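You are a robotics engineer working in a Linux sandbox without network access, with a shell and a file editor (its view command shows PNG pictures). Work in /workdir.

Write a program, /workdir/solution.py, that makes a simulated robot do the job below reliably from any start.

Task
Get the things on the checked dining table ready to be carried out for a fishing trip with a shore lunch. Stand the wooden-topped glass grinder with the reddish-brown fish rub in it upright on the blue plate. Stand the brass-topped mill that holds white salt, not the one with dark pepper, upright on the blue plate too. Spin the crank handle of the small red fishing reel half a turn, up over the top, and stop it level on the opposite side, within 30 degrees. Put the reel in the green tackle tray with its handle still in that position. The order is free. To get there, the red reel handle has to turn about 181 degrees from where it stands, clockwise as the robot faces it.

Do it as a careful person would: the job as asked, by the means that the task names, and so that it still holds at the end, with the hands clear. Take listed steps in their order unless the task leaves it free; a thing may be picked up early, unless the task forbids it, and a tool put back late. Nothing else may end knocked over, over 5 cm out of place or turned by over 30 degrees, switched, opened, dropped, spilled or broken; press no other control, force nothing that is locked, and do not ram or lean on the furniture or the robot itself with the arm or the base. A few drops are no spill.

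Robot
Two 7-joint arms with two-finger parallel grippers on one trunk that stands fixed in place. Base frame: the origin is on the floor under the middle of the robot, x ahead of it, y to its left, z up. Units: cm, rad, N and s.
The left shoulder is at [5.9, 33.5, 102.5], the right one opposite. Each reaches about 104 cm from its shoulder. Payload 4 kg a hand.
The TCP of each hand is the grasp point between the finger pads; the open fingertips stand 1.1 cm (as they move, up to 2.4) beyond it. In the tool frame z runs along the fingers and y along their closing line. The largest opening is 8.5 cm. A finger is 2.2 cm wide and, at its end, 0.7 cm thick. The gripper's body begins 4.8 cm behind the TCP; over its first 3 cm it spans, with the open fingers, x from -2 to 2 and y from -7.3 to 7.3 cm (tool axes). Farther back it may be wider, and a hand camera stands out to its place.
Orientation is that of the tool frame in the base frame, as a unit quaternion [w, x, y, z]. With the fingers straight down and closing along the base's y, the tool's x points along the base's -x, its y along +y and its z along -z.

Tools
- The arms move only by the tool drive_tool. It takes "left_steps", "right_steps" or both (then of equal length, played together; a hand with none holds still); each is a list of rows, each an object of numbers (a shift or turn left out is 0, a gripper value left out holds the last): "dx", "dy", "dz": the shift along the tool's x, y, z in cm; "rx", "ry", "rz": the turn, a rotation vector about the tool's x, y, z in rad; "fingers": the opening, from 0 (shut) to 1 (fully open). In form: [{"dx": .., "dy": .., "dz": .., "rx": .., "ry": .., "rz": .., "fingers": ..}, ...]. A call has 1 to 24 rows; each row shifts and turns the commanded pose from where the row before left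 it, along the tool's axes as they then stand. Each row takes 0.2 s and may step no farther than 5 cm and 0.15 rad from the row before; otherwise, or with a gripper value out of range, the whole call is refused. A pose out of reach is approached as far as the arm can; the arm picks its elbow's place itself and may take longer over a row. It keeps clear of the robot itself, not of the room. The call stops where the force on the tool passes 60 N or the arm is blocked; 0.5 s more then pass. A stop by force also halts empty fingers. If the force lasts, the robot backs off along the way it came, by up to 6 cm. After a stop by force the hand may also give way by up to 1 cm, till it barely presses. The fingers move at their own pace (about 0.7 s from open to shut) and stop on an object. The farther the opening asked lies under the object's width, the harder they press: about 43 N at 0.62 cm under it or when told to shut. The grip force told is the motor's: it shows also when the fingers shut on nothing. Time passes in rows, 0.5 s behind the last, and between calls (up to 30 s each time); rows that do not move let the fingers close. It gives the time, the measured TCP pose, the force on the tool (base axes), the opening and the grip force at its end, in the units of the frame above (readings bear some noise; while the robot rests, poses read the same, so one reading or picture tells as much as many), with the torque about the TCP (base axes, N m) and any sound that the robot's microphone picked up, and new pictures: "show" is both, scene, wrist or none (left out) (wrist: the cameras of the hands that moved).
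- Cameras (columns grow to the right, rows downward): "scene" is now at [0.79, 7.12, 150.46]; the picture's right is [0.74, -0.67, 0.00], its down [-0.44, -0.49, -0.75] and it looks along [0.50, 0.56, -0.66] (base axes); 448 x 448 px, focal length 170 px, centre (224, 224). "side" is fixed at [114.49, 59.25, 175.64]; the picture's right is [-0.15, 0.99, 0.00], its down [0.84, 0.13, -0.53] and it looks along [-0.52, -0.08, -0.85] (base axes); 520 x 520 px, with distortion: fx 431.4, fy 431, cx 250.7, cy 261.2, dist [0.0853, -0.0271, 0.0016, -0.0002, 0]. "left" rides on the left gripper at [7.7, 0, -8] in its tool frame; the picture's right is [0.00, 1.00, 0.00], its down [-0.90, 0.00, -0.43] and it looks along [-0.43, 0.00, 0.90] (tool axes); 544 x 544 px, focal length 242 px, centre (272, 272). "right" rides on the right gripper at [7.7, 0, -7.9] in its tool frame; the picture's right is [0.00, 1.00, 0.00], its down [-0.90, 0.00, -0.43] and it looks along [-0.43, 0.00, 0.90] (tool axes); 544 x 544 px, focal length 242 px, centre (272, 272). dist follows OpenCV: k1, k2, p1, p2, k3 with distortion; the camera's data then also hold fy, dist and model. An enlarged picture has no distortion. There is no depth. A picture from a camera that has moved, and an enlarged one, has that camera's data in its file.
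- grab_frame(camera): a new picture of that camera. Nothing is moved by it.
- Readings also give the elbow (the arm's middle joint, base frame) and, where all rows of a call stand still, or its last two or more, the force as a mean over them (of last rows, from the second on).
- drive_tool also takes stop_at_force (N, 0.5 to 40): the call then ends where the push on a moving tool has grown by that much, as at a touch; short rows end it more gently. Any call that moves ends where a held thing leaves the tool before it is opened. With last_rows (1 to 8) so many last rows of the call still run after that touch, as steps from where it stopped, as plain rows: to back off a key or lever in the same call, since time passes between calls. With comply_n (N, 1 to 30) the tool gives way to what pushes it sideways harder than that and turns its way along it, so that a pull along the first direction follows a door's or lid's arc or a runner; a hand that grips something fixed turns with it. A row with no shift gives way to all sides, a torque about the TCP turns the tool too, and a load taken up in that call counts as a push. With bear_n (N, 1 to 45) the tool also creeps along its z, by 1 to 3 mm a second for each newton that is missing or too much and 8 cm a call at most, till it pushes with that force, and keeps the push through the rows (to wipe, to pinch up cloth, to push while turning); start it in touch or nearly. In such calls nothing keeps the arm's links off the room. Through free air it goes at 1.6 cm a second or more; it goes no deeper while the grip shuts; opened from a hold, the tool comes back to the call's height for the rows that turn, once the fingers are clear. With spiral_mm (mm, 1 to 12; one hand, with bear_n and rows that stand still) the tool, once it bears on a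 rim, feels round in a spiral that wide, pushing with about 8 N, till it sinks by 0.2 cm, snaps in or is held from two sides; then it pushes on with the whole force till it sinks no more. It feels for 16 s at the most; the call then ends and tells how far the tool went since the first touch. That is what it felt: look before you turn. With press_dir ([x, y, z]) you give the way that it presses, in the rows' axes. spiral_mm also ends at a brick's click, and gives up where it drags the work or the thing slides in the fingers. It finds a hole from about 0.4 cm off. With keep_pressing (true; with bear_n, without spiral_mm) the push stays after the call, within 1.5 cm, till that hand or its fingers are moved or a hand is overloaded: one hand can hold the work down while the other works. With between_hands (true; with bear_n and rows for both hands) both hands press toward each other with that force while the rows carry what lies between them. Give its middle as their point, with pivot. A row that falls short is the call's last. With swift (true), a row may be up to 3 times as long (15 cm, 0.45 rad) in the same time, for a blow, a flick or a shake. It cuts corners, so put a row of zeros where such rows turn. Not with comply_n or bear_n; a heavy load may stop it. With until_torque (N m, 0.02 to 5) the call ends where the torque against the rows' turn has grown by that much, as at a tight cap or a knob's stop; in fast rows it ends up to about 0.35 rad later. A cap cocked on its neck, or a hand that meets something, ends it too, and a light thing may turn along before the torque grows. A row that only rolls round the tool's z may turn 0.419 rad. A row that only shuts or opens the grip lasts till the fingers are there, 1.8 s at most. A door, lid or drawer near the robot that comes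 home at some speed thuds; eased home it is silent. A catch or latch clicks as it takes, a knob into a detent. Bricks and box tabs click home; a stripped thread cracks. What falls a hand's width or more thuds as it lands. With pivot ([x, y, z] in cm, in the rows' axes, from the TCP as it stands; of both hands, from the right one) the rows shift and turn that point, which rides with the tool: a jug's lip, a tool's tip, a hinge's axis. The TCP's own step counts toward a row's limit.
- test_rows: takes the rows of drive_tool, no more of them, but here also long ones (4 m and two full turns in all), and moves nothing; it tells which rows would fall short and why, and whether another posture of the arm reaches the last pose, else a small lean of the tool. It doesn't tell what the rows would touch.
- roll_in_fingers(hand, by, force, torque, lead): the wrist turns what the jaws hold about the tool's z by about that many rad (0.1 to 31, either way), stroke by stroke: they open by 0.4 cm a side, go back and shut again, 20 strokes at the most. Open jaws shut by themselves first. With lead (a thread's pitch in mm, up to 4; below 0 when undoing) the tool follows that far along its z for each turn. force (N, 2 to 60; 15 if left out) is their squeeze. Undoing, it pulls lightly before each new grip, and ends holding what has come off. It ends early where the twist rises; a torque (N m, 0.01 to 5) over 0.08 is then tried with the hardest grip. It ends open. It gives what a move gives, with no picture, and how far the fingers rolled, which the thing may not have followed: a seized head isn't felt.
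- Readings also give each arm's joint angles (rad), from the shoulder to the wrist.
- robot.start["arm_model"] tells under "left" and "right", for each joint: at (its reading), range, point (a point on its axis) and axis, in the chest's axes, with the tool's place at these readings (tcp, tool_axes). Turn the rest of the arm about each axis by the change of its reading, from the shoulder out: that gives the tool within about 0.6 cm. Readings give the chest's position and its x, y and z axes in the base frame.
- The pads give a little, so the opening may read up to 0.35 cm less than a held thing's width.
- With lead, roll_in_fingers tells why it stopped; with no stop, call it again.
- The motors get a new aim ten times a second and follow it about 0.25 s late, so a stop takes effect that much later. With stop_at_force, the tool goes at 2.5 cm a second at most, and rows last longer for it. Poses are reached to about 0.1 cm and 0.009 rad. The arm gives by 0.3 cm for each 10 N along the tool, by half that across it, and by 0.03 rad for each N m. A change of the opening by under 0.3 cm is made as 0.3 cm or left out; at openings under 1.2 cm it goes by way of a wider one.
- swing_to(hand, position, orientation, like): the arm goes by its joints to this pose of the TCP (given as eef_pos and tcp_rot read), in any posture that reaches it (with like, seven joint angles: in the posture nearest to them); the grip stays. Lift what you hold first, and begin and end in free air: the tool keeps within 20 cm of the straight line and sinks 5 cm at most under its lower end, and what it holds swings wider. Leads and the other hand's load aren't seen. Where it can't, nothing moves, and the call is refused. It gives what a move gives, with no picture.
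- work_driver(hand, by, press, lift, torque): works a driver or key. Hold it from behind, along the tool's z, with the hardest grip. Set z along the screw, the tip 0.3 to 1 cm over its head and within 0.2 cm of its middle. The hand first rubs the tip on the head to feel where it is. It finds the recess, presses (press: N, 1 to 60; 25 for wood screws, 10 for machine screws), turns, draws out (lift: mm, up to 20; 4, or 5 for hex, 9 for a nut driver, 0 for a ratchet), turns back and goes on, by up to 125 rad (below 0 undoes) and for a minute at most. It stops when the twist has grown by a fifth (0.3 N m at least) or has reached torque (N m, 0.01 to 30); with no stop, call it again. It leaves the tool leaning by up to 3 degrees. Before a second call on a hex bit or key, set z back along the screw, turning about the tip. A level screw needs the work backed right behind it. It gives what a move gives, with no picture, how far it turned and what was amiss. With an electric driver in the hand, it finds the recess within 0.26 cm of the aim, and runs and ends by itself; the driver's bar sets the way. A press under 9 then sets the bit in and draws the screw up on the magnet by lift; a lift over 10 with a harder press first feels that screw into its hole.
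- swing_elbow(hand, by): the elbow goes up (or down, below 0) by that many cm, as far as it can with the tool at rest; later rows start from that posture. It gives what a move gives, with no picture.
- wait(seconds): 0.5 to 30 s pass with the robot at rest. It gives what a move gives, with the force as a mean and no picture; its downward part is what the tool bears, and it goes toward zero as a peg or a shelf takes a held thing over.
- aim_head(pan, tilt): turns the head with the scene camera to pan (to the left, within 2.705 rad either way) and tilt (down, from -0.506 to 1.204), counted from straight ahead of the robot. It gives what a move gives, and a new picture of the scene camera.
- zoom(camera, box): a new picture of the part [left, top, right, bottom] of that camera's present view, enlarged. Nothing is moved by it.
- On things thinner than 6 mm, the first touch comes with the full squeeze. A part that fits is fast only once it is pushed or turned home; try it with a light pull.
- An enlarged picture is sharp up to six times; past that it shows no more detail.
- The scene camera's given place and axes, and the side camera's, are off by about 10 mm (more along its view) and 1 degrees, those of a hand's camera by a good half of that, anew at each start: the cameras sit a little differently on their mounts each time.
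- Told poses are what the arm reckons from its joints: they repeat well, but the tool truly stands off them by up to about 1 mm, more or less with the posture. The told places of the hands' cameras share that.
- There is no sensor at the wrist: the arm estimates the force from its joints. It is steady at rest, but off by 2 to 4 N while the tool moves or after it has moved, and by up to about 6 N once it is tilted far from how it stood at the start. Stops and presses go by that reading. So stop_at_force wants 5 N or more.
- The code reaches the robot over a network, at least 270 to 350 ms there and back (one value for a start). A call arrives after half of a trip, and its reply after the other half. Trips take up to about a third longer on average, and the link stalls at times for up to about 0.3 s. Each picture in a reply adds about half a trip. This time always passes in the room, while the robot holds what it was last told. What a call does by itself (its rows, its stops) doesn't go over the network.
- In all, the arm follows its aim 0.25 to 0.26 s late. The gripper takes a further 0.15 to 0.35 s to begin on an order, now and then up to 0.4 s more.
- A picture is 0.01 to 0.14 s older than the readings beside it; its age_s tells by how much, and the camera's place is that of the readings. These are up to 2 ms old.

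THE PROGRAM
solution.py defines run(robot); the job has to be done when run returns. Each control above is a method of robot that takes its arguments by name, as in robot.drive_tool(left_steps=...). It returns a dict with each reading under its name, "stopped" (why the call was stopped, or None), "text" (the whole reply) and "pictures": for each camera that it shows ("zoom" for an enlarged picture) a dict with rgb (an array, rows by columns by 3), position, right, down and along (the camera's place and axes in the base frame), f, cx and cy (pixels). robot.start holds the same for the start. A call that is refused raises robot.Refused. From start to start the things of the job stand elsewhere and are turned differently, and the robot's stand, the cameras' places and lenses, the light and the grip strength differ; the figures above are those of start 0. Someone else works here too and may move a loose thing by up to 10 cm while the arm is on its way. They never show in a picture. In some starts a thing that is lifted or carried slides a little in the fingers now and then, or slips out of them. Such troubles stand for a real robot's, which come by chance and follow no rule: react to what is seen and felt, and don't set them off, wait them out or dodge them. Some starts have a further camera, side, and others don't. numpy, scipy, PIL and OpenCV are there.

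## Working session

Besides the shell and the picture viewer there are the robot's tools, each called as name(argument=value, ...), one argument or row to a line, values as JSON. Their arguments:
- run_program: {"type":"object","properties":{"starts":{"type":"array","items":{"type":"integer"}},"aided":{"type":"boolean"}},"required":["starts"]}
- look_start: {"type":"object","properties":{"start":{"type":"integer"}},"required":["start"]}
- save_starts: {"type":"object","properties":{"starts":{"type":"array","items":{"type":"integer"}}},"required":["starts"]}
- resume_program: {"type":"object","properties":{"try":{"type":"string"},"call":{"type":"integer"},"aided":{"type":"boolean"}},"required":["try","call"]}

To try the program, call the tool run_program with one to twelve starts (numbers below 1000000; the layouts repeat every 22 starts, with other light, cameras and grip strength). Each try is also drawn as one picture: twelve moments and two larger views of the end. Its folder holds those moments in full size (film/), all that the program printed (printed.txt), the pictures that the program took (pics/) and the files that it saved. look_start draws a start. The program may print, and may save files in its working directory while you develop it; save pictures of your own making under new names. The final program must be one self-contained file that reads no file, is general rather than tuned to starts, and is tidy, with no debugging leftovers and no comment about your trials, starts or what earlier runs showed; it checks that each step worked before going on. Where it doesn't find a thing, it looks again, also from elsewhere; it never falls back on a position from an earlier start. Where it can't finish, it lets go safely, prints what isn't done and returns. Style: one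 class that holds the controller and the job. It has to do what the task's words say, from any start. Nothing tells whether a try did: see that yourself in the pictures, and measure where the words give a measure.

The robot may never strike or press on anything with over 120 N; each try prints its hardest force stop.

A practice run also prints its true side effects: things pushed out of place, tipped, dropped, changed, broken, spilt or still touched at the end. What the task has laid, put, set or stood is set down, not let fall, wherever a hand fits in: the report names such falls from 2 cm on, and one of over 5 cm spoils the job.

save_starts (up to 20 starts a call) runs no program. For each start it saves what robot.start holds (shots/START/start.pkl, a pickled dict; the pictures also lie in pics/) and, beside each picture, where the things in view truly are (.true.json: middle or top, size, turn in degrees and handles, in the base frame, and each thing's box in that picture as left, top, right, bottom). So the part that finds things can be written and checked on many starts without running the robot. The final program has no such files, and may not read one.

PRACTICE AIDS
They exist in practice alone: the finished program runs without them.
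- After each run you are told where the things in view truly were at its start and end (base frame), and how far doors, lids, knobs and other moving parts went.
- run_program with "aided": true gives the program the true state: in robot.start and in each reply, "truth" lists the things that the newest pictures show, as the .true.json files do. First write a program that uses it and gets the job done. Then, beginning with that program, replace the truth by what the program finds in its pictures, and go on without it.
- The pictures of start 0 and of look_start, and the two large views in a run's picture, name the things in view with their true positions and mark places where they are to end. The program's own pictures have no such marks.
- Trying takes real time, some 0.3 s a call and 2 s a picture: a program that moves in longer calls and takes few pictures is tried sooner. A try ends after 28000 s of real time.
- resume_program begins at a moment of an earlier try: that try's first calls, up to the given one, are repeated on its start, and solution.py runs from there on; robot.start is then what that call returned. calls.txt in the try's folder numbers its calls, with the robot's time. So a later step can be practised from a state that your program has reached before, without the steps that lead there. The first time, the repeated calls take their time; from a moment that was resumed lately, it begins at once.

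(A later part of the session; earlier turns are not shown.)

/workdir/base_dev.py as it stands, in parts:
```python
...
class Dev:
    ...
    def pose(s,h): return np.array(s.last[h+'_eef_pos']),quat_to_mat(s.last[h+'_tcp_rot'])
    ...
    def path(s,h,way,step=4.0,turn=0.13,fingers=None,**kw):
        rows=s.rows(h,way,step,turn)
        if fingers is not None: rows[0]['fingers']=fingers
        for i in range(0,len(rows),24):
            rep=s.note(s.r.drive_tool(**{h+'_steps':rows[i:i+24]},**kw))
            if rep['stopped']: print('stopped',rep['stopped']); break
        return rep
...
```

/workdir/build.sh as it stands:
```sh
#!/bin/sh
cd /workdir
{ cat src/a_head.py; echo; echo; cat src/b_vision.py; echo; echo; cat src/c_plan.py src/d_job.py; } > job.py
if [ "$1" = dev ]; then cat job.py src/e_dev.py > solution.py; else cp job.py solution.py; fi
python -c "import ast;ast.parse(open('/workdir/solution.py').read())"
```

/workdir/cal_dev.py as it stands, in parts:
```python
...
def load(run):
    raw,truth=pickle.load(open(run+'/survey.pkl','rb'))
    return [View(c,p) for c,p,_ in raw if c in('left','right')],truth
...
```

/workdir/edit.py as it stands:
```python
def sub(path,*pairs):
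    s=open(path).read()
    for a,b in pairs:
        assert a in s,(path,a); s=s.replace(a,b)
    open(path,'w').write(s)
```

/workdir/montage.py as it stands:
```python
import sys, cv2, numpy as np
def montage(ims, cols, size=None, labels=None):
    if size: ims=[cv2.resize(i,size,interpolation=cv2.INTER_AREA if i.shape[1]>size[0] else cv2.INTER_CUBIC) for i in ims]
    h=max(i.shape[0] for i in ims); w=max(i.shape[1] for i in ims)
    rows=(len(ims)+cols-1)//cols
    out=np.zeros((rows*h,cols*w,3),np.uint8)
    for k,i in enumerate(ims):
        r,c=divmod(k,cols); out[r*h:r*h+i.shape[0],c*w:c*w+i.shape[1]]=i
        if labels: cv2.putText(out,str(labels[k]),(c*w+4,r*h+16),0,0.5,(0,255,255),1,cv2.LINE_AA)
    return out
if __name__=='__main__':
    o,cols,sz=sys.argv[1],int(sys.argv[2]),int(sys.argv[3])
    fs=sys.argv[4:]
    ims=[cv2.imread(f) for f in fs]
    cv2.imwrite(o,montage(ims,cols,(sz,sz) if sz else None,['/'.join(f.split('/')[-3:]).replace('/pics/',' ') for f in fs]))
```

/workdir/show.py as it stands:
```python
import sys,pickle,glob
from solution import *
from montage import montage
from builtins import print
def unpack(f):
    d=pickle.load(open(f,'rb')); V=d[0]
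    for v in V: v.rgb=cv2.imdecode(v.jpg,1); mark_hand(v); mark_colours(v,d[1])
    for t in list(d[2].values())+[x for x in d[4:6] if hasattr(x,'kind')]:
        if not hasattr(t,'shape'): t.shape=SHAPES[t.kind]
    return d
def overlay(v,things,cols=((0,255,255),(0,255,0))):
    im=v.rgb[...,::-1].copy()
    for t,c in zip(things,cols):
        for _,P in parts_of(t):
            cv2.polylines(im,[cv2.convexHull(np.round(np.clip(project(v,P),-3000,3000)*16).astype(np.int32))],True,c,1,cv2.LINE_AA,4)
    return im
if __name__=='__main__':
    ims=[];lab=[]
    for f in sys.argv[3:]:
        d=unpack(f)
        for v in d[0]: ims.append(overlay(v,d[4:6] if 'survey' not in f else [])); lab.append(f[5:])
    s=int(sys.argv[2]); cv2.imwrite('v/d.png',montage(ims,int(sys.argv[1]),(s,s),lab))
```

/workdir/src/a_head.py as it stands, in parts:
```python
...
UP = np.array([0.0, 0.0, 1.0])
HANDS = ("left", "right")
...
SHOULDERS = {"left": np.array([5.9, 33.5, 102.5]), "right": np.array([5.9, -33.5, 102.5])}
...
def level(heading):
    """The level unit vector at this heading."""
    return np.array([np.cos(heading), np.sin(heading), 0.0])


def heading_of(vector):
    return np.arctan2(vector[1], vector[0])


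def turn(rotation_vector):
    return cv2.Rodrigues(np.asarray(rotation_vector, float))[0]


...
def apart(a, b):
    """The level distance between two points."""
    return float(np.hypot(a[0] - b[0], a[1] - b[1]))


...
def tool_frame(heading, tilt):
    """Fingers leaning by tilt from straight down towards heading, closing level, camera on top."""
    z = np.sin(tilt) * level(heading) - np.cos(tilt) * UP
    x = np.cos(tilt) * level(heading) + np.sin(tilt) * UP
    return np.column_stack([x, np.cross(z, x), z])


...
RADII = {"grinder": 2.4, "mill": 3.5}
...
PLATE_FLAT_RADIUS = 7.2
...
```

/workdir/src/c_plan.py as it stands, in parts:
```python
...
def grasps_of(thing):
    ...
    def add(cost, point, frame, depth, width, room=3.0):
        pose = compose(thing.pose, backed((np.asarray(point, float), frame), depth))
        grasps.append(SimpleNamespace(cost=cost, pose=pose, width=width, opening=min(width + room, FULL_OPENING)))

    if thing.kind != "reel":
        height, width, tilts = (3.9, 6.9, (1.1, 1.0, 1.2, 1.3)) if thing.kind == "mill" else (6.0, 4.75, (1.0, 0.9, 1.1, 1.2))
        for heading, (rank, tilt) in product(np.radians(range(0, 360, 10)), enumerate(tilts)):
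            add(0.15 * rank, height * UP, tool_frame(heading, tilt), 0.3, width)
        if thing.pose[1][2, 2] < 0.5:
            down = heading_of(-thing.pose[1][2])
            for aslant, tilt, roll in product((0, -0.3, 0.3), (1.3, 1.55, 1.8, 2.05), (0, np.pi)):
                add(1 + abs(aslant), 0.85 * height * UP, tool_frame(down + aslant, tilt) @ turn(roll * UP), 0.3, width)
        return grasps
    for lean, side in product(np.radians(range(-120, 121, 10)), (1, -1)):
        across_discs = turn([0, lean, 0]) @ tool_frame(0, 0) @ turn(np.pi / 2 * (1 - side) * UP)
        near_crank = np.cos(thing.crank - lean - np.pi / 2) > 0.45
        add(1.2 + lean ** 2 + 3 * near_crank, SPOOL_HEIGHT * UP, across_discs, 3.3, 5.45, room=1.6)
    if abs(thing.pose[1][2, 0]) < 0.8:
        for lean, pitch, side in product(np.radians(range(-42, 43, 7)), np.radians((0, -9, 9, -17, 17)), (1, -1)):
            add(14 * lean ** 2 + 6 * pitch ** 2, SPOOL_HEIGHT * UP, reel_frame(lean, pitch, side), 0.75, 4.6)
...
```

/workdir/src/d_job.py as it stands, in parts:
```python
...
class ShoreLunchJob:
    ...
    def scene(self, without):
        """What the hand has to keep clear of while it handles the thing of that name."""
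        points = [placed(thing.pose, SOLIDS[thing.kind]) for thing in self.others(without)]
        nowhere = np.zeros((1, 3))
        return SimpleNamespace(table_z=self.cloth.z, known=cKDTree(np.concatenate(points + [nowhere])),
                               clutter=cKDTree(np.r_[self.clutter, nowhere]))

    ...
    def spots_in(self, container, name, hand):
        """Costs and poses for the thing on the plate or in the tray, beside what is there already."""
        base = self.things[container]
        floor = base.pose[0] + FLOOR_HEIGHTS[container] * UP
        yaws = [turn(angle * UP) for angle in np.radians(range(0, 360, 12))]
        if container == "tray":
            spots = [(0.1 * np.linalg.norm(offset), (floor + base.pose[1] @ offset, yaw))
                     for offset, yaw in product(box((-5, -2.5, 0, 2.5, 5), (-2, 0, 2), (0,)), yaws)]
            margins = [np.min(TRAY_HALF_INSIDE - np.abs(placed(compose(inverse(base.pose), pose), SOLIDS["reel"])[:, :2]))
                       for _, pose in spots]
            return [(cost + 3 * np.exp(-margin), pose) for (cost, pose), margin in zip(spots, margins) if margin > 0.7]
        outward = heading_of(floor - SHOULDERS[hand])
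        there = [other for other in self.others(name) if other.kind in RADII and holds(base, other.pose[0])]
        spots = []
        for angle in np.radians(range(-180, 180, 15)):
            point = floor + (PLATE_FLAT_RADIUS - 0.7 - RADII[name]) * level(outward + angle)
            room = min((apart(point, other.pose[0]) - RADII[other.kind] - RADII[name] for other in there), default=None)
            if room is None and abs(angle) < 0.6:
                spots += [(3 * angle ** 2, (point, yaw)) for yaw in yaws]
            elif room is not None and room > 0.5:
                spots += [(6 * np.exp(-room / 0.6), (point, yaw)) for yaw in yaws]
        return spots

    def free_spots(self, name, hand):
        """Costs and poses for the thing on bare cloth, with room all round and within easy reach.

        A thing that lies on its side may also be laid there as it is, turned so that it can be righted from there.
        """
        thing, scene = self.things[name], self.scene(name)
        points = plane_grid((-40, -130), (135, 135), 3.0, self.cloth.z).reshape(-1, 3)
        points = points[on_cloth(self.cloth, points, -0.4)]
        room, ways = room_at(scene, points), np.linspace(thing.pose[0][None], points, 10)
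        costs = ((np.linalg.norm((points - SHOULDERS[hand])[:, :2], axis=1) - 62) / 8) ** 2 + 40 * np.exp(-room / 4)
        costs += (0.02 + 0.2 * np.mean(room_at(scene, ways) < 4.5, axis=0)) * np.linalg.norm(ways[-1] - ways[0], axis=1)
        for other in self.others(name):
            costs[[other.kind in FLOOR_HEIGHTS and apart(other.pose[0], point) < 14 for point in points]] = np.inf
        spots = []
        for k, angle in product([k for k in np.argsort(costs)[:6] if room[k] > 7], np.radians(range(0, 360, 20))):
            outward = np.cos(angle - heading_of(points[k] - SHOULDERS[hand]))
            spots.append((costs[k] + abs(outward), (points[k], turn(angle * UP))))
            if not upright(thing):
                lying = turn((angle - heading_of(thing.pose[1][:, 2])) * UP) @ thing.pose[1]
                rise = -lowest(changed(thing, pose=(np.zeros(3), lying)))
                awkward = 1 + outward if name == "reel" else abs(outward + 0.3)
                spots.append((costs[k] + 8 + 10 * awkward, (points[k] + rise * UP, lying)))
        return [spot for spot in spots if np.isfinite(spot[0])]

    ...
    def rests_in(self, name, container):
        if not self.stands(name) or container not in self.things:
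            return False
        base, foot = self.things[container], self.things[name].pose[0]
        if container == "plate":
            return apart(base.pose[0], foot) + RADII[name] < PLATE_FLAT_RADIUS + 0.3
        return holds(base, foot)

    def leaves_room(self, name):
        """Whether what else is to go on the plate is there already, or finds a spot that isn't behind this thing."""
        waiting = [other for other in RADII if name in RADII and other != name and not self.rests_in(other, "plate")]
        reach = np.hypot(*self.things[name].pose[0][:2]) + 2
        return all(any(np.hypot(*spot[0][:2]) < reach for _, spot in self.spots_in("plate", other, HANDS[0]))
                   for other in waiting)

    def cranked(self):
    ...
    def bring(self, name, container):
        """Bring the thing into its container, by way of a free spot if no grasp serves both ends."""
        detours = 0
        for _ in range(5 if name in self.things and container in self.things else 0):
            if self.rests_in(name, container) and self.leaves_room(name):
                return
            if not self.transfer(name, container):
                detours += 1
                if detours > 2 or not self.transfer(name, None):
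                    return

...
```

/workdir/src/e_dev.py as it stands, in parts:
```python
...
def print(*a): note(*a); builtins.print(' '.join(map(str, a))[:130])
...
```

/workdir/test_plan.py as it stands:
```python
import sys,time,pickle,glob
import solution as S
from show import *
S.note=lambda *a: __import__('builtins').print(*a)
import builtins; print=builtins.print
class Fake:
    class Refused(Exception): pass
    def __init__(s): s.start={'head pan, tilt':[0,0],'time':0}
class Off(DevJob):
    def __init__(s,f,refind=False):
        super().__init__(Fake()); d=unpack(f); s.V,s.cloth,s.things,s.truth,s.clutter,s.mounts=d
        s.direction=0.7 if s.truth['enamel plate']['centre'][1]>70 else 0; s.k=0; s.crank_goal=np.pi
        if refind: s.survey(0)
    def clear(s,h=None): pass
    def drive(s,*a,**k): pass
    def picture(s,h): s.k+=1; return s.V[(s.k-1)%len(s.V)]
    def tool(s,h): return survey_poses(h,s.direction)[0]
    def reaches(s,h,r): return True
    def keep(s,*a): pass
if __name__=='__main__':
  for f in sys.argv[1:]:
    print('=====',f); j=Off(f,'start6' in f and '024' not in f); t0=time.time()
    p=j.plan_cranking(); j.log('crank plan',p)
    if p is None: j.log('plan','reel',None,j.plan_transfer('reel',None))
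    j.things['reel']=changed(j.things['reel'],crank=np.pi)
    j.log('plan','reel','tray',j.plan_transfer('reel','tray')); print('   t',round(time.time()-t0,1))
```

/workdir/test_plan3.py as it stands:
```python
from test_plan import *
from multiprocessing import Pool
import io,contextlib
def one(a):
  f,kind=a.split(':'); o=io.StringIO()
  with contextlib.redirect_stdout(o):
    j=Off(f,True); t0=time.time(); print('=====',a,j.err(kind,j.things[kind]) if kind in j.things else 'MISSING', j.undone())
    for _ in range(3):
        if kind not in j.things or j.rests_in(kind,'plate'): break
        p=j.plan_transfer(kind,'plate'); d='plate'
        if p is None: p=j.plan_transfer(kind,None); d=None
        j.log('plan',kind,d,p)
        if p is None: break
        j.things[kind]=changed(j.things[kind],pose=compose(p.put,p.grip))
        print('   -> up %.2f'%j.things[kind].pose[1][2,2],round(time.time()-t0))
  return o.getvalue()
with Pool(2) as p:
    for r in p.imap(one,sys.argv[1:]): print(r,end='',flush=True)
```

```bash
cd /workdir && cat > /tmp/e.py <<'E'
import sys; sys.path.insert(0,'/workdir')
from edit import sub
sub('src/c_plan.py',
('''product((0, -0.3, 0.3), (1.3, 1.55, 1.8, 2.05), (0, np.pi)):
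                add(1 + abs(aslant), 0.85 * height * UP, tool_frame(down + aslant, tilt) @ turn(roll * UP), 0.3, width)''',
'''product(np.linspace(-0.6, 0.6, 7), (1.25, 1.55, 1.8, 2.05), (0, np.pi)):
                frame = tool_frame(down + aslant, tilt) @ turn(roll * UP)
                add(1 + 3 * abs(aslant), 0.85 * height * UP, frame, 0.3 + 2 * aslant ** 2, width)'''))
E
python /tmp/e.py && ./build.sh dev && python test_plan3.py runs/027_start79/114_survey.pkl:mill runs/028_start2/134_survey.pkl:mill; for s in 0 2 5 9 12 3 7; do echo $s $(grep swing_to runs/028_start$s/calls.txt | tr '\n' ' ') ; grep -n "released" runs/028_start$s/log.txt | head -0; done
```

```text
===== runs/027_start79/114_survey.pkl:mill [90.4 29.2 79.4] q 0.60 TIPPED p5 r89 ERR [-0.34  4.55  3.91] ["the salt mill isn't on the plate", "the reel's handle isn't turned", "the reel isn't in the tray"]
#0 0s plan mill None left cost 16.6 w 6.9 [90.1 25.9 80.3] tilt 34 head 6 -> [62.1  3.3 80.3] tilt 34 head -49
   -> up 0.02 1
#0 0s plan mill plate left cost 2.9 w 6.9 [61.9  2.4 79.7] tilt 26 head 30 -> [62.9 36.8 80.5] tilt 63 head -36
   -> up 1.00 3
===== runs/028_start2/134_survey.pkl:mill [84.8 42.4 76.5] q 0.64 ERR [0.13 0.05 0.07] ["the grinder isn't on the plate", "the salt mill isn't on the plate", "the reel's handle isn't turned", "the reel isn't in the tray"]
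#0 0s plan mill plate left cost 4.0 w 6.9 [84.6 42.5 80.5] tilt 57 head -10 -> [79.7 47.3 80.5] tilt 57 head 74
   -> up 1.00 1
0 2 11.4 s swing_to 4 19.7 s swing_to 60 135.0 s swing_to 117 261.1 s swing_to
2 2 12.0 s swing_to 4 19.5 s swing_to 54 121.9 s swing_to 106 230.5 s swing_to
5 2 7.7 s swing_to 4 14.8 s swing_to 62 128.9 s swing_to 116 245.1 s swing_to
9 2 7.3 s swing_to 4 14.4 s swing_to 64 126.3 s swing_to 116 241.2 s swing_to
12 2 7.6 s swing_to 4 14.7 s swing_to 60 119.7 s swing_to 112 224.5 s swing_to
3 2 7.3 s swing_to 4 14.6 s swing_to 62 126.0 s swing_to 111 229.4 s swing_to
7 2 7.5 s swing_to 4 17.6 s swing_to 62 123.8 s swing_to 111 234.0 s swing_to
```

```bash
cd /workdir && cat > /tmp/e.py <<'E'
import sys; sys.path.insert(0,'/workdir')
from edit import sub
s=open('src/d_job.py').read()
a=s.index('        outward = heading_of(floor - SHOULDERS[hand])'); b=s.index('    def free_spots')
s=s[:a]+'''        outward, scene = heading_of(floor - SHOULDERS[hand]), self.scene(name)
        far_side_first = not any(self.rests_in(other, "plate") for other in RADII if other != name)
        spots = []
        for angle in np.radians(range(-180, 180, 15)):
            point = floor + (PLATE_FLAT_RADIUS - 0.7 - RADII[name]) * level(outward + angle)
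            room = scene.known.query(point + 3 * UP)[0] - RADII[name]
            if room > 0.5:
                spots.append((6 * np.exp(-room / 0.6) + 3 * far_side_first * angle ** 2, point))
        return [(cost, (point, yaw)) for cost, point in sorted(spots, key=lambda spot: spot[0])[:6] for yaw in yaws]

'''+s[b:]
open('src/d_job.py','w').write(s)
sub('src/d_job.py',('for _ in range(5 if name in self.things and','for attempt in range(5 if name in self.things and'),
('and self.leaves_room(name):','and (attempt > 0 or self.leaves_room(name)):'),
('''        waiting = [other for other in RADII if name in RADII and other != name and not self.rests_in(other, "plate")]
        reach = np.hypot(*self.things[name].pose[0][:2]) + 2
        return all(any(np.hypot(*spot[0][:2]) < reach for _, spot in self.spots_in("plate", other, HANDS[0]))
                   for other in waiting)
''','''        other = {"grinder": "mill", "mill": "grinder"}.get(name)
        if other is None or self.rests_in(other, "plate"):
            return True
        farthest = np.hypot(*self.things[name].pose[0][:2]) + 2
        return any(np.hypot(*spot[0][:2]) < farthest for _, spot in self.spots_in("plate", other, HANDS[0]))
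'''))
E
python /tmp/e.py && ./build.sh dev && python test_plan3.py runs/027_start79/114_survey.pkl:mill runs/028_start2/134_survey.pkl:mill  runs/028_start9/144_survey.pkl:mill runs/027_start80/032_survey.pkl:grinder; cat > /tmp/t.py <<'E'
import sys; sys.path.insert(0,'/workdir')
from test_plan import *
for d in sorted(glob.glob('runs/027_start*')+glob.glob('runs/023_start*')):
    f=sorted(glob.glob(d+'/*_survey.pkl'))[-1]; e=pickle.load(open(f,'rb')); T=e[2]
    print(d[5:],[round(apart(T['plate'].pose[0],T[k].pose[0])+RADII[k],2) for k in RADII if k in T],end=' | ')
E
python /tmp/t.py
```

```text
===== runs/027_start79/114_survey.pkl:mill [90.4 29.2 79.4] q 0.60 TIPPED p5 r89 ERR [-0.34  4.55  3.91] ["the salt mill isn't on the plate", "the reel's handle isn't turned", "the reel isn't in the tray"]
#0 0s plan mill None left cost 16.6 w 6.9 [90.1 25.9 80.3] tilt 34 head 6 -> [62.1  3.3 80.3] tilt 34 head -49
   -> up 0.02 2
#0 0s plan mill plate left cost 2.9 w 6.9 [61.9  2.4 79.7] tilt 26 head 30 -> [62.9 36.8 80.5] tilt 63 head -36
   -> up 1.00 3
===== runs/028_start2/134_survey.pkl:mill [84.8 42.4 76.5] q 0.64 ERR [0.13 0.05 0.07] ["the grinder isn't on the plate", "the salt mill isn't on the plate", "the reel's handle isn't turned", "the reel isn't in the tray"]
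#0 0s plan mill None left cost 7.9 w 6.9 [84.6 42.5 80.5] tilt 57 head -10 -> [64.9 19.8 80. ] tilt 57 head 70
   -> up 1.00 1
#0 0s plan mill None left cost 1.7 w 6.9 [64.8 20.2 80. ] tilt 63 head -50 -> [64.8 20.2 80. ] tilt 63 head -50
   -> up 1.00 5
#0 0s plan mill None left cost 1.7 w 6.9 [64.8 20.2 80. ] tilt 63 head -50 -> [64.8 20.2 80. ] tilt 63 head -50
   -> up 1.00 9
===== runs/028_start9/144_survey.pkl:mill [72.4 46.8 76.4] q 0.69 ERR [0.05 0.11 0.04] ["the grinder isn't on the plate", "the salt mill isn't on the plate", "the reel's handle isn't turned", "the reel isn't in the tray"]
#0 0s plan mill plate left cost 1.0 w 6.9 [72.2 46.9 80.5] tilt 63 head -20 -> [72.  50.8 80.5] tilt 63 head -8
   -> up 1.00 2
===== runs/027_start80/032_survey.pkl:grinder [83.2 12.1 76. ] q 0.78 ERR [ 0.14 -0.14  0.03] ["the grinder isn't on the plate", "the salt mill isn't on the plate", "the reel's handle isn't turned", "the reel isn't in the tray"]
#0 0s plan grinder plate right cost 0.1 w 4.8 [83.  11.9 82.2] tilt 57 head 30 -> [67.   9.3 82.7] tilt 57 head 30
   -> up 1.00 3
023_start64 [32.18, 33.84] | 023_start65 [30.57, 25.38] | 023_start66 [44.32, 31.25] | 023_start67 [40.87, 35.12] | 023_start68 [33.51, 24.48] | 023_start69 [38.69, 36.51] | 023_start70 [25.97, 26.31] | 023_start71 [40.81, 39.65] | 023_start72 [32.86, 33.17] | 023_start73 [27.68, 40.44] | 027_start78 [6.38, 6.5] | 027_start79 [6.47] | 027_start80 [6.39, 6.34] | 027_start81 [6.34, 6.28] | 027_start82 [6.44, 6.54] | 027_start83 [6.45, 6.31] | 027_start84 [6.46, 6.49] | 027_start85 [6.25, 6.63] | 027_start86 [6.37, 6.47] | 027_start87 [6.41, 6.38] | 027_start88 [6.37, 6.5] | 027_start92 [6.55, 6.7] | 
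```

resume_program(
  try="runs/027_start79",
  call=86,
  aided=true,
)

```text
start 79: the program ran to its end; ended at 745 s after 302 calls; force stops 0; side effects: none; picture: runs/029_start79/film.png
truly, at the start (base frame, cm): spice grinder middle [79.4, 15.4, 81.8], turned 99.0 degrees; enamel plate middle [66.0, 36.2, 77.1], turned -53.0 degrees; brass salt mill middle [98.8, 32.0, 82.7], turned -8.0 degrees; red reel handle middle [92.0, -20.5, 80.0], turned to 88.9 degrees (shut 0.0, open 360.0); casting reel middle [91.7, -16.0, 79.3], turned 15.0 degrees; sorting tray middle [69.3, -23.8, 77.5], turned -64.0 degrees
truly, at the end (base frame, cm): spice grinder middle [70.0, 36.4, 82.3], turned 87.0 degrees; enamel plate middle [66.0, 36.2, 77.1], turned -53.0 degrees; brass salt mill middle [63.2, 35.1, 81.2], turned 78.0 degrees; red reel handle middle [72.6, -26.9, 80.3], turned to 275.2 degrees (shut 0.0, open 360.0); casting reel middle [69.3, -23.9, 79.7], turned 36.0 degrees; sorting tray middle [69.3, -23.8, 77.5], turned -64.0 degrees; crankbait lure middle [88.0, -66.0, 77.1], turned -18.0 degrees; crankbait lure middle [87.9, -72.8, 77.1], turned -22.0 degrees
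truly, parts that move: red reel handle turns from 0 (shut) to 360 (open) degrees: 88.9 at the start, 86.5 to 275.2 on the way, 275.2 at the end
Looking anew, since the mill isn't where it was expected.
All is done.
lowest elbow (96.21, 137, 'left', [19.32, -6.51, 96.21])
```

resume_program(
  try="runs/028_start5",
  call=116,
  aided=true,
)

```text
start 5: the program ran to its end; ended at 687 s after 256 calls; force stops 0; side effects: none; picture: runs/030_start5/film.png
truly, at the start (base frame, cm): spice grinder middle [84.9, 8.2, 81.8], turned -38.0 degrees; enamel plate middle [66.5, 41.4, 77.1], turned -66.0 degrees; brass salt mill middle [98.8, 26.4, 82.7], turned -8.0 degrees; red reel handle middle [81.8, -15.6, 80.0], turned to 88.9 degrees (shut 0.0, open 360.0); casting reel middle [83.0, -11.3, 79.3], turned -5.0 degrees; sorting tray middle [73.2, -28.4, 77.5], turned -6.0 degrees
truly, at the end (base frame, cm): spice grinder middle [70.7, 42.0, 82.3], turned -39.0 degrees; enamel plate middle [66.4, 41.5, 77.1], turned -67.0 degrees; brass salt mill middle [63.8, 40.4, 81.2], turned -9.0 degrees; red reel handle middle [74.2, -30.9, 80.3], turned to 273.7 degrees (shut 0.0, open 360.0); casting reel middle [73.4, -26.5, 79.7], turned 0.0 degrees; sorting tray middle [73.2, -28.4, 77.5], turned -6.0 degrees; crankbait lure middle [88.0, -56.0, 77.1], turned -18.0 degrees; crankbait lure middle [87.9, -62.8, 77.1], turned -22.0 degrees
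truly, parts that move: red reel handle turns from 0 (shut) to 360 (open) degrees: 88.9 at the start, 88.9 to 273.7 on the way, 273.7 at the end
#52 352s load grinder shift [0.  0.  0.7] turn [0. 0. 0.] gap 4.72 [65.1 14.  81.4] q 0.73 TIPPED p-1 r88 ERR [2.9  4.91 2.47]
All is done.
lowest elbow (102.42, 141, 'right', [26.39, 3.82, 102.42])
```

resume_program(
  try="runs/028_start2",
  call=106,
  aided=true,
)

```text
start 2: the program ran to its end; ended at 1290 s after 559 calls; force stops 0; side effects: none; picture: runs/031_start2/film.png
truly, at the start (base frame, cm): spice grinder middle [74.1, 14.5, 81.8], turned -21.0 degrees; enamel plate middle [81.1, 44.6, 77.1], turned 179.0 degrees; brass salt mill middle [98.8, 34.3, 82.7], turned -8.0 degrees; red reel handle middle [74.0, 3.0, 80.0], turned to 88.9 degrees (shut 0.0, open 360.0); casting reel middle [70.0, 0.9, 79.3], turned 128.0 degrees; sorting tray middle [73.5, -30.7, 77.5], turned -78.0 degrees
truly, at the end (base frame, cm): spice grinder middle [86.0, 45.0, 82.3], turned 2.0 degrees; enamel plate middle [82.3, 44.2, 77.1], turned 177.0 degrees; brass salt mill middle [79.0, 44.0, 81.2], turned 125.0 degrees; red reel handle middle [75.5, -28.9, 80.3], turned to 274.6 degrees (shut 0.0, open 360.0); casting reel middle [71.5, -31.0, 79.7], turned 108.0 degrees; sorting tray middle [73.5, -30.7, 77.5], turned -78.0 degrees; crankbait lure middle [88.0, -66.0, 77.1], turned -18.0 degrees; crankbait lure middle [87.9, -72.8, 77.1], turned -22.0 degrees
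truly, parts that move: red reel handle turns from 0 (shut) to 360 (open) degrees: 88.9 at the start, 88.8 to 323 on the way, 274.6 at the end
#60 345s load mill shift [ 0.   0.  -0.8] turn [0. 0. 0.] gap 6.77 [76.7 26.7 79.5] q 0.87 ERR [0.13 0.08 1.45]
Looking anew, since the right hand didn't get there (stopped in row 9 (right hand): the held thing left the tool; the commanded po
Looking anew, since the grinder isn't where it was expected.
#272 753s load grinder shift [ 0.   0.  -0.7] turn [0. 0. 0.] gap 4.77 [64.5 47.8 81.3] q 0.57 TIPPED p8 r89 ERR [ 2.78 -5.17  2.6
Looking anew, since the grinder isn't where it was expected.
Looking anew, since the left hand didn't get there (stopped in row 5 (left hand): the held thing left the tool; the commanded pose
All is done.
lowest elbow (107.19, 404, 'left', [43.1, 13.62, 107.19])
```

resume_program(
  try="runs/028_start12",
  call=112,
  aided=true,
)

```text
start 12: the program ran to its end; ended at 582 s after 208 calls; force stops 0; side effects: none; picture: runs/032_start12/film.png
truly, at the start (base frame, cm): spice grinder middle [76.5, 13.7, 81.8], turned -80.0 degrees; enamel plate middle [75.4, 50.5, 77.1], turned 95.0 degrees; brass salt mill middle [98.8, 36.9, 82.7], turned -8.0 degrees; red reel handle middle [64.0, -14.5, 80.0], turned to 88.9 degrees (shut 0.0, open 360.0); casting reel middle [59.8, -12.8, 79.3], turned 79.0 degrees; sorting tray middle [94.6, -22.4, 77.5], turned 137.0 degrees
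truly, at the end (base frame, cm): spice grinder middle [79.7, 50.2, 82.3], turned -11.0 degrees; enamel plate middle [75.3, 50.5, 77.1], turned 96.0 degrees; brass salt mill middle [72.7, 49.5, 81.2], turned -14.0 degrees; red reel handle middle [96.0, -23.7, 80.3], turned to 275.7 degrees (shut 0.0, open 360.0); casting reel middle [92.8, -20.5, 79.7], turned 35.0 degrees; sorting tray middle [94.6, -22.4, 77.5], turned 137.0 degrees; crankbait lure middle [88.0, -61.0, 77.1], turned -18.0 degrees; crankbait lure middle [87.9, -67.8, 77.1], turned -22.0 degrees
truly, parts that move: red reel handle turns from 0 (shut) to 360 (open) degrees: 88.9 at the start, 87.7 to 275.7 on the way, 275.7 at the end; fly box lid turns from 0 (shut) to 110 (open) degrees: -0 at the start, -0 to -0 on the way, -0 at the end
All is done.
lowest elbow (110.99, 108, 'right', [37.28, -59.79, 110.99])
```

```bash
cd /workdir && grep -v "track reel\|knob\|stroke" runs/029_start79/log.txt | cut -c1-170 | head -32; echo; grep -v "track reel\|knob\|stroke\|  tray\|  plate" runs/031_start2/log.txt | cut -c1-170 | sed -n 1,120p
```

```text
#32 213s survey clutter 5450
      tray [ 69.3 -23.9  76. ] q 0.94 yaw -244 ERR [-0.02 -0.09 -0.02]
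      plate [66.  36.1 76. ] q 0.58 ERR [-0.04 -0.1  -0.02]
      reel [ 91.6 -16.1  76. ] q 0.72 yaw 16 crank -6 kq 0.58 ERR [-0.14 -0.09 -0.02] true -0
      grinder [70.  36.2 76.5] q 0.80 ERR [ 0.05 -0.17 -0.02]
      mill [90.3 29.2 79.4] q 0.63 TIPPED p11 r89 ERR [-0.42  4.54  3.89]
#32 213s plan mill plate None
#33 213s plan mill None left cost 16.5 w 6.9 [90.  25.9 80.3] tilt 34 head 6 -> [62.1  3.3 80.3] tilt 34 head -49
#35 248s track mill [90.7 28.8 79.4] q 0.44 TIPPED p11 r89 ERR [0.01 4.11 3.89] moved 0.61
#37 253s track mill [90.5 28.8 79.4] q 0.50 TIPPED p11 r89 ERR [-0.18  4.11  3.89] moved 0.19
#39 256s track mill [90.3 29.  79.4] q 0.65 TIPPED p11 r89 ERR [-0.42  4.32  3.89] moved 0.32
#64 290s down mill stopped in row 9 (le 0.0
#67 293s track mill [64.8  5.6 79.4] q 0.38 TIPPED p11 r89 ERR [3.36 2.89 3.5 ] moved 0.64
  #68 ['left hand would fall short: row 4, 5, 6, 7, 8, 9, 10, 11, 12, 13 (row 4: joint 7 at its end (1 is at the shoulder); short by 1.4 c']
#69 293s plan mill plate left cost 2.8 w 6.9 [61.7  2.9 79.7] tilt 33 head 26 -> [62.8 36.9 80.5] tilt 57 head -36
#72 306s track mill [65.1  6.  79.4] q 0.78 TIPPED p11 r89 ERR [3.67 3.3  3.5 ] moved 0.51
#74 310s track mill [65.7 11.5 79.4] q -0.00 TIPPED p11 r89 ERR [-0.39 14.33  4.  ] moved 5.57
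Looking anew, since the mill isn't where it was expected.
#105 365s survey clutter 5020
      tray [ 69.2 -23.9  76. ] q 0.93 yaw -245 ERR [-0.05 -0.06 -0.02]
      plate [66. 36. 76.] q 0.61 ERR [ 0.03 -0.2  -0.02]
      reel [ 91.6 -16.1  76. ] q 0.72 yaw 15 crank -7 kq 0.58 ERR [-0.14 -0.1  -0.02] true -0
      grinder [70.  36.2 76.5] q 0.80 ERR [ 0.05 -0.2  -0.02]
      mill [61.8 -5.1 79.5] q 0.49 TIPPED p-2 r91 ERR [-4.25 -2.3   4.08]
#106 365s plan mill plate left cost 4.1 w 6.9 [65.4 -3.3 79.7] tilt 27 head -103 -> [62.9 34.9 80.5] tilt 74 head 40
#108 400s track mill [61.6 -5.3 79.5] q 0.72 TIPPED p-2 r91 ERR [-4.52 -2.48  4.08] moved 0.32
#110 405s track mill [61.4 -5.2 79.5] q 0.68 TIPPED p-2 r91 ERR [-4.66 -2.41  4.08] moved 0.16
#112 408s track mill [61.5 -5.2 79.5] q 0.55 TIPPED p-2 r91 ERR [-4.62 -2.36  4.08] moved 0.07
#137 441s down mill stopped in row 12 (l -0.44
#140 444s track mill [63.5 35.2 76.5] q 0.60 ERR [ 0.26  0.12 -0.02] moved 0.32
#140 444s crank plan None
#144 463s plan reel None right cost 5.9 w 5.5 [ 90.  -16.5  82.6] tilt 30 head 15 -> [ 65.3 -59.4  82.6] tilt 30 head -100

#32 279s survey clutter 4634
      reel [70.1  0.8 75.9] q 0.71 yaw -232 crank -4 kq 0.56 ERR [ 0.09 -0.06 -0.05] true -0
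      mill [84.8 42.5 76.4] q 0.64 ERR [0.13 0.12 0.05]
      grinder [79.1 38.7 78. ] q 0.47 TIPPED p2 r89 ERR [-0.16 -5.99  2.62]
#32 279s plan grinder plate None
#32 279s plan grinder None None
#32 279s plan mill plate None
#33 279s plan mill None left cost 7.3 w 6.9 [84.6 42.6 80.5] tilt 57 head -10 -> [64.9 19.8 80. ] tilt 57 head 70
#35 313s track mill [84.9 42.4 76.4] q 0.55 ERR [0.17 0.04 0.05] moved 0.08
#37 317s track mill [84.7 42.5 76.4] q 0.51 ERR [0.02 0.12 0.05] moved 0.17
#39 320s track mill [85.4 42.1 76.4] q 0.47 ERR [ 0.69 -0.33  0.05] moved 0.81
#60 345s load mill shift [ 0.   0.  -0.8] turn [0. 0. 0.] gap 6.77 [76.7 26.7 79.5] q 0.87 ERR [0.13 0.08 1.45]
#67 357s down mill stopped in row 9 (le 0.2
#70 361s track mill [64.9 24.3 75.9] q 0.81 ERR [ 0.02  0.18 -0.05] moved 1.28
#70 361s plan mill plate None
#71 361s plan mill None left cost 1.8 w 6.9 [64.7 24.1 80. ] tilt 63 head 30 -> [64.8 22.9 80. ] tilt 63 head 30
#73 368s track mill [65.1 24.2 75.9] q 0.77 ERR [ 0.17  0.14 -0.05] moved 0.15
#75 372s track mill [65.1 24.2 75.9] q 0.76 ERR [ 0.17  0.06 -0.05] moved 0.07
#77 375s track mill [65.  24.1 75.9] q 0.67 ERR [ 0.14  0.03 -0.05] moved 0.05
#86 388s down mill stopped in row 10 (l -0.01
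#89 391s track mill [65.  22.9 75.9] q 0.78 ERR [ 0.16  0.12 -0.05] moved 0.08
#89 391s plan mill plate None
#90 391s crank plan left cost 5.7 pitch 0 side -1 [12. 48.]
#96 402s crank [70.2  1.1 75.9] q 0.70 yaw -232 crank 6 kq 0.55 ERR [ 0.17  0.16 -0.05] true -0
#105 417s crank [70.2  1.1 75.9] q 0.66 yaw -233 crank 36 kq 0.59 ERR [ 0.17  0.14 -0.05] true 30
#114 433s crank [70.2  1.1 75.9] q 0.67 yaw -230 crank 65 kq 0.45 ERR [ 0.14  0.2  -0.05] true 63
#123 448s crank [70.2  1.1 75.9] q 0.71 yaw -228 crank 84 kq 0.45 ERR [ 0.07  0.16 -0.05] true 88
#132 464s crank [70.1  1.1 75.9] q 0.76 yaw -227 crank 115 kq 0.51 ERR [ 0.13  0.16 -0.05] true 120
#141 481s crank [70.   1.1 75.9] q 0.73 yaw -226 crank 143 kq 0.57 ERR [ 0.12  0.34 -0.05] true 152
#150 496s crank [70.   1.  75.9] q 0.69 yaw -226 crank 178 kq 0.58 ERR [ 0.08  0.23 -0.05] true 188
#155 511s plan reel tray right cost 1.1 w 4.6 [69.8  0.9 80.4] tilt 17 head 44 -> [ 71.4 -31.   80.8] tilt 17 head 6
  #167 stopped: stopped in row 9 (right hand): the held thing left the tool; the commanded pose is now the measured one
Looking anew, since the right hand didn't get there (stopped in row 9 (right hand): the held thing left the tool; the commanded pose is now the measured one).
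#201 587s survey clutter 4606
      mill [64.9 22.8 75.9] q 0.80 ERR [ 0.08 -0.02 -0.05]
      reel [70.9 -5.6 75.9] q 0.69 yaw -226 crank 232 kq 0.34 ERR [ 0.11 -0.06 -0.05] true 234
      grinder [78.6 38.8 78. ] q 0.50 TIPPED p-11 r89 ERR [-0.41 -5.91  2.57]
#201 587s plan grinder plate None
#202 587s plan grinder None left cost 20.4 w 4.8 [79.2 43.8 78.5] tilt 11 head -7 -> [61.  68.2 78.7] tilt 11 head 51
#204 622s track grinder [78.4 38.9 78. ] q 0.41 TIPPED p-11 r89 ERR [-0.59 -5.8   2.57] moved 0.22
#206 626s track grinder [78.3 38.9 78. ] q 0.21 TIPPED p-11 r89 ERR [-0.67 -5.8   2.57] moved 0.08
Looking anew, since the grinder isn't where it was expected.
#240 680s survey clutter 4324
      mill [64.9 22.8 75.9] q 0.77 ERR [ 0.08  0.04 -0.05]
      reel [70.9 -5.6 75.9] q 0.73 yaw -226 crank 231 kq 0.36 ERR [ 0.11 -0.09 -0.05] true 234
      grinder [78.5 38.8 78.1] q 0.43 TIPPED p8 r89 ERR [-0.51 -5.88  2.7 ]
#240 680s plan grinder plate None
#243 715s plan grinder None left cost 20.4 w 4.8 [79.1 43.9 78.5] tilt 11 head -10 -> [61.  68.2 78.6] tilt 11 head 48
#245 719s track grinder [78.4 38.6 78.1] q 0.68 TIPPED p8 r89 ERR [-0.62 -6.1   2.7 ] moved 0.25
#247 723s track grinder [78.4 38.4 78.1] q 0.64 TIPPED p8 r89 ERR [-0.62 -6.25  2.7 ] moved 0.15
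#249 727s track grinder [78.4 38.7 78.1] q 0.62 TIPPED p8 r89 ERR [-0.62 -6.03  2.7 ] moved 0.22
#272 753s load grinder shift [ 0.   0.  -0.7] turn [0. 0. 0.] gap 4.77 [64.5 47.8 81.3] q 0.57 TIPPED p8 r89 ERR [ 2.78 -5.17  2.63]
#281 769s down grinder None -1.15
#284 773s track grinder [64.4 65.5 78.2] q 0.67 TIPPED p8 r89 ERR [ 4.42 -3.62  3.3 ] moved 0.75
#285 773s plan grinder plate left cost 1.4 w 4.8 [59.7 69.4 78.5] tilt 32 head -36 -> [84.8 45.4 82.6] tilt 57 head 14
#287 778s track grinder [64.6 65.4 78.2] q 0.71 TIPPED p8 r89 ERR [ 4.61 -3.7   3.3 ] moved 0.20
#289 782s track grinder [64.6 65.5 78.2] q 0.62 TIPPED p8 r89 ERR [ 4.57 -3.62  3.3 ] moved 0.08
#291 786s track grinder [66.1 63.2 78.2] q 0.28 TIPPED p8 r89 ERR [ 6.08 -5.89  3.3 ] moved 2.72
Looking anew, since the grinder isn't where it was expected.
#325 841s survey clutter 4939
      mill [64.9 22.8 75.9] q 0.80 ERR [ 0.11 -0.03 -0.05]
      reel [70.9 -5.5 75.9] q 0.70 yaw -225 crank 237 kq 0.37 ERR [ 0.11 -0.03 -0.05] true 234
      grinder [64.5 65.4 77.6] q 0.42 TIPPED p-7 r85 ERR [ 4.54 -3.73  2.68]
#328 875s plan grinder plate left cost 2.2 w 4.8 [59.8 69.2 78.4] tilt 16 head -50 -> [86.  45.1 82.6] tilt 69 head 10
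#330 881s track grinder [64.5 65.5 77.6] q 0.74 TIPPED p-7 r85 ERR [ 4.48 -3.56  2.68] moved 0.17
#332 885s track grinder [64.5 65.5 77.6] q 0.73 TIPPED p-7 r85 ERR [ 4.52 -3.56  2.68] moved 0.04
#334 888s track grinder [64.4 65.4 77.6] q 0.63 TIPPED p-7 r85 ERR [ 4.36 -3.66  2.68] moved 0.18
  #340 stopped: stopped in row 5 (left hand): the held thing left the tool; the commanded pose is now the measured one
Looking anew, since the left hand didn't get there (stopped in row 5 (left hand): the held thing left the tool; the commanded pose is now the measured one).
#374 955s survey clutter 4540
      mill [64.9 22.8 75.9] q 0.80 ERR [ 0.08 -0.05 -0.05]
      reel [70.9 -5.6 75.9] q 0.69 yaw -226 crank 232 kq 0.34 ERR [ 0.11 -0.06 -0.05] true 234
      grinder [65.5 66.6 78. ] q 0.48 TIPPED p-5 r89 ERR [ 4.77 -3.52  2.6 ]
#375 955s plan grinder plate left cost 2.5 w 4.8 [61.4 69.7 78.4] tilt 17 head -38 -> [86.  45.  81.6] tilt 72 head 5
#377 992s track grinder [65.5 66.5 78. ] q 0.73 TIPPED p-5 r89 ERR [ 4.77 -3.59  2.6 ] moved 0.08
#379 996s track grinder [65.5 66.5 78. ] q 0.73 TIPPED p-5 r89 ERR [ 4.77 -3.59  2.6 ] moved 0.00
#381 1000s track grinder [65.5 66.4 78. ] q 0.62 TIPPED p-5 r89 ERR [ 4.81 -3.67  2.6 ] moved 0.08
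#388 1008s container plate [81.3 45.  75.9] q 0.35 ERR [-0.99  0.81 -0.05] unmoved 0.29 moved 1.06
#392 1014s container plate [82.1 44.8 75.9] q 0.37 ERR [-0.24  0.55 -0.05] unmoved 0.17 moved 0.34
#404 1030s down grinder stopped in row 10 (l -0.01
#407 1034s track grinder [86.7 45.  76.4] q 0.80 ERR [ 0.68 -0.04 -0.05] moved 0.42
#408 1034s plan mill plate left cost 1.0 w 6.9 [64.7 23.  80. ] tilt 63 head -50 -> [79.  44.  80.5] tilt 63 head 10
#410 1040s track mill [64.9 22.7 75.9] q 0.86 ERR [ 0.11 -0.12 -0.05] moved 0.08
#412 1044s track mill [64.8 22.7 75.9] q 0.84 ERR [ 0.04 -0.09 -0.05] moved 0.08
#414 1047s track mill [64.8 22.8 75.9] q 0.71 ERR [-0.04 -0.05 -0.05] moved 0.08
#437 1076s down mill stopped in row 10 (l 0.05
#440 1079s track mill [79.4 44.  76.4] q 0.79 ERR [ 0.36 -0.01 -0.05] moved 0.12
#440 1079s crank plan None
#444 1092s plan reel None right cost 1.4 w 4.6 [70.8 -5.6 80.5] tilt 11 head 7 -> [64.9 -1.  80.5] tilt 11 head -8
#461 1120s down reel stopped in row 10 (r -0.0
#468 1133s crank plan left cost 3.7 pitch 0 side -1 [ 0. 36.]
#474 1144s crank [65.2 -0.8 75.9] q 0.71 yaw -240 crank 235 kq 0.58 ERR [ 0.13  0.15 -0.05] true 234
#483 1160s crank [65.4 -0.8 75.9] q 0.74 yaw -241 crank 201 kq 0.67 ERR [ 0.18  0.09 -0.05] true 207
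#492 1177s crank [65.5 -0.9 75.9] q 0.74 yaw -238 crank 172 kq 0.66 ERR [ 0.15  0.07 -0.05] true 185
#497 1192s plan reel tray right cost 0.7 w 4.6 [65.4 -1.  80.5] tilt 9 head 32 -> [ 71.5 -31.   80.9] tilt 9 head 6
#524 1234s down reel stopped in row 10 (r 0.01
#559 1289s survey clutter 4628
      reel [ 71.6 -31.   76.3] q 0.52 yaw -252 crank 185 kq 0.74 ERR [ 0.09 -0.02 -0.05] true 186
      mill [79.2 44.  76.4] q 0.79 ERR [ 0.19  0.02 -0.05]
      grinder [86.1 44.8 76.4] q 0.78 ERR [ 0.13 -0.17 -0.05]
All is done.
lowest elbow (107.19, 404, 'left', [43.1, 13.62, 107.19])
```

```bash
cd /workdir && python show.py 3 450 runs/031_start2/206_track_grinder.pkl runs/031_start2/291_track_grinder.pkl runs/031_start2/334_track_grinder.pkl runs/029_start79/072_track_mill.pkl runs/029_start79/074_track_mill.pkl runs/029_start79/067_track_mill.pkl
```

```text
(no output)
```

View /workdir/v/d.png

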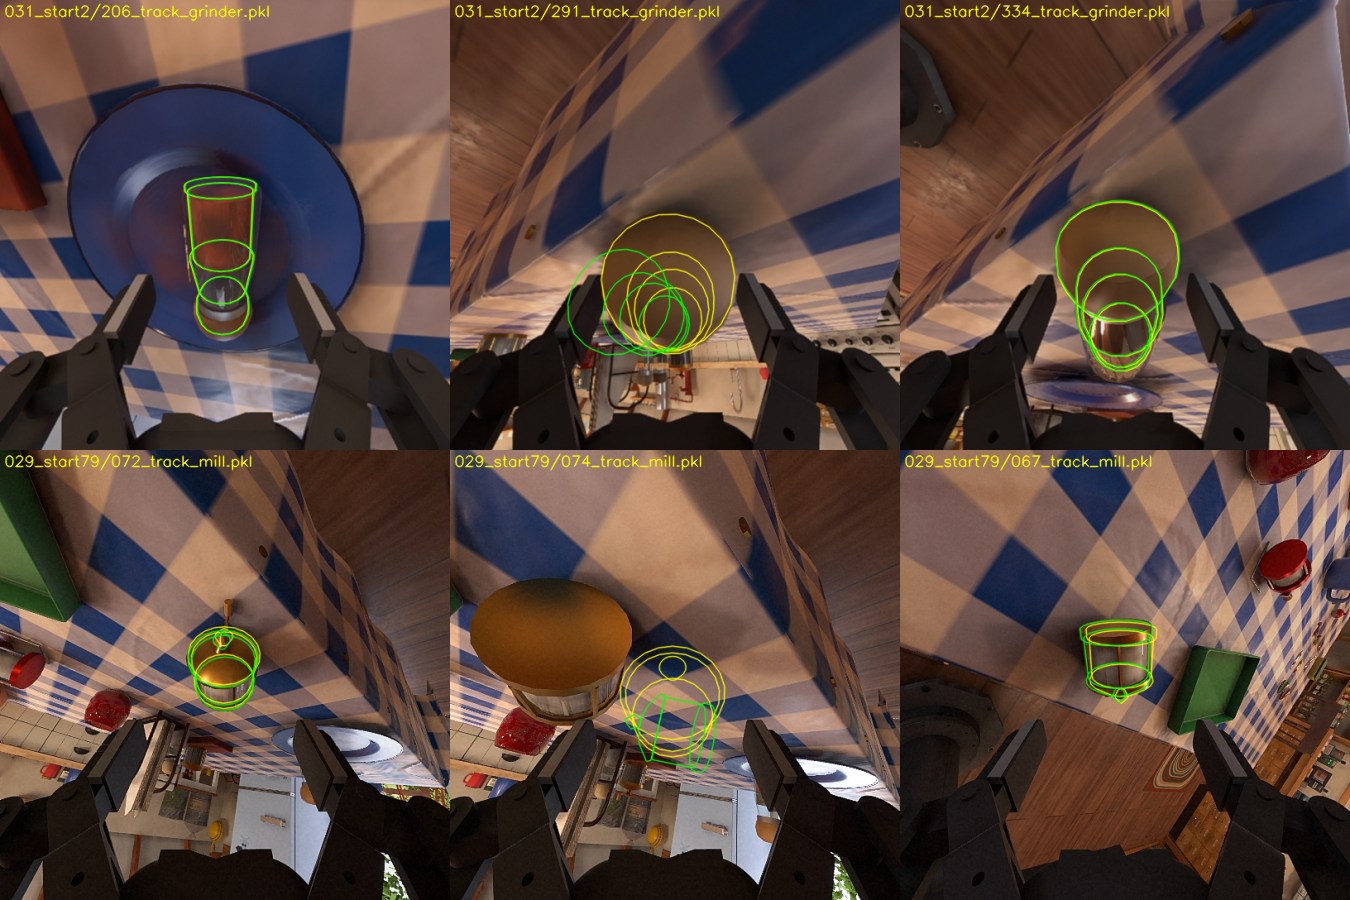

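resume_program(
  try="runs/028_start3",
  call=111,
  aided=true,
)

```text
start 3: the program ran to its end; ended at 828 s after 315 calls; force stops 0; side effects: none; picture: runs/033_start3/film.png
truly, at the start (base frame, cm): spice grinder middle [100.4, 24.3, 81.8], turned 98.0 degrees; enamel plate middle [66.0, 12.4, 77.1], turned -77.0 degrees; brass salt mill middle [98.8, 13.5, 82.7], turned -8.0 degrees; red reel handle middle [64.4, -20.6, 80.0], turned to 88.9 degrees (shut 0.0, open 360.0); casting reel middle [66.8, -16.8, 79.3], turned -21.0 degrees; sorting tray middle [96.1, -42.2, 77.5], turned 121.0 degrees
truly, at the end (base frame, cm): spice grinder middle [69.8, 10.9, 82.3], turned 107.0 degrees; enamel plate middle [66.0, 12.4, 77.1], turned -76.0 degrees; brass salt mill middle [63.0, 12.7, 81.2], turned 74.0 degrees; red reel handle middle [97.8, -46.4, 80.2], turned to 279.6 degrees (shut 0.0, open 360.0); casting reel middle [96.0, -42.3, 79.7], turned 12.0 degrees; sorting tray middle [96.1, -42.2, 77.5], turned 121.0 degrees; crankbait lure middle [88.0, -61.0, 77.1], turned -18.0 degrees; crankbait lure middle [87.9, -67.8, 77.1], turned -22.0 degrees
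truly, parts that move: red reel handle turns from 0 (shut) to 360 (open) degrees: 88.9 at the start, 86.2 to 291.2 on the way, 279.6 at the end
#48 330s load grinder shift [-0.1  0.  -1. ] turn [0. 0. 0.] gap 4.64 [75.5 16.3 78.5] q 0.70 ERR [ 0.06 -0.05  0.16]
#92 387s load mill shift [ 0.   0.  -0.8] turn [0. 0. 0.] gap 6.96 [65.3 52.7 81.5] q 0.39 TIPPED p-38 r83 ERR [ 2.59 -4.24  3.14]
Looking anew, since the right hand didn't get there (stopped in row 8 (right hand): the held thing left the tool; the commanded po
All is done.
lowest elbow (102.8, 132, 'left', [8.81, -9.0, 102.8])
```

resume_program(
  try="runs/028_start9",
  call=116,
  aided=true,
)

```text
start 9: the program ran to its end; ended at 757 s after 281 calls; force stops 0; side effects: none; picture: runs/034_start9/film.png
truly, at the start (base frame, cm): spice grinder middle [71.9, 14.3, 81.8], turned 2.0 degrees; enamel plate middle [69.5, 49.9, 77.1], turned -164.0 degrees; brass salt mill middle [91.8, 31.3, 82.7], turned -8.0 degrees; red reel handle middle [89.3, -14.3, 80.0], turned to 88.9 degrees (shut 0.0, open 360.0); casting reel middle [85.4, -16.6, 79.3], turned 132.0 degrees; sorting tray middle [84.5, -35.6, 77.5], turned -20.0 degrees
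truly, at the end (base frame, cm): spice grinder middle [69.8, 54.0, 82.3], turned 51.0 degrees; enamel plate middle [69.5, 49.9, 77.1], turned -164.0 degrees; brass salt mill middle [68.0, 46.7, 81.2], turned -26.0 degrees; red reel handle middle [86.7, -34.3, 80.3], turned to 273.0 degrees (shut 0.0, open 360.0); casting reel middle [82.2, -34.7, 79.7], turned 84.0 degrees; sorting tray middle [84.5, -35.6, 77.5], turned -20.0 degrees; crankbait lure middle [88.0, -56.0, 77.1], turned -18.0 degrees; crankbait lure middle [87.9, -62.8, 77.1], turned -22.0 degrees
truly, parts that move: red reel handle turns from 0 (shut) to 360 (open) degrees: 88.9 at the start, 81.5 to 273 on the way, 273 at the end
Looking anew, since the reel isn't where it was expected.
All is done.
lowest elbow (104.3, 133, 'left', [43.5, 52.09, 104.3])
```

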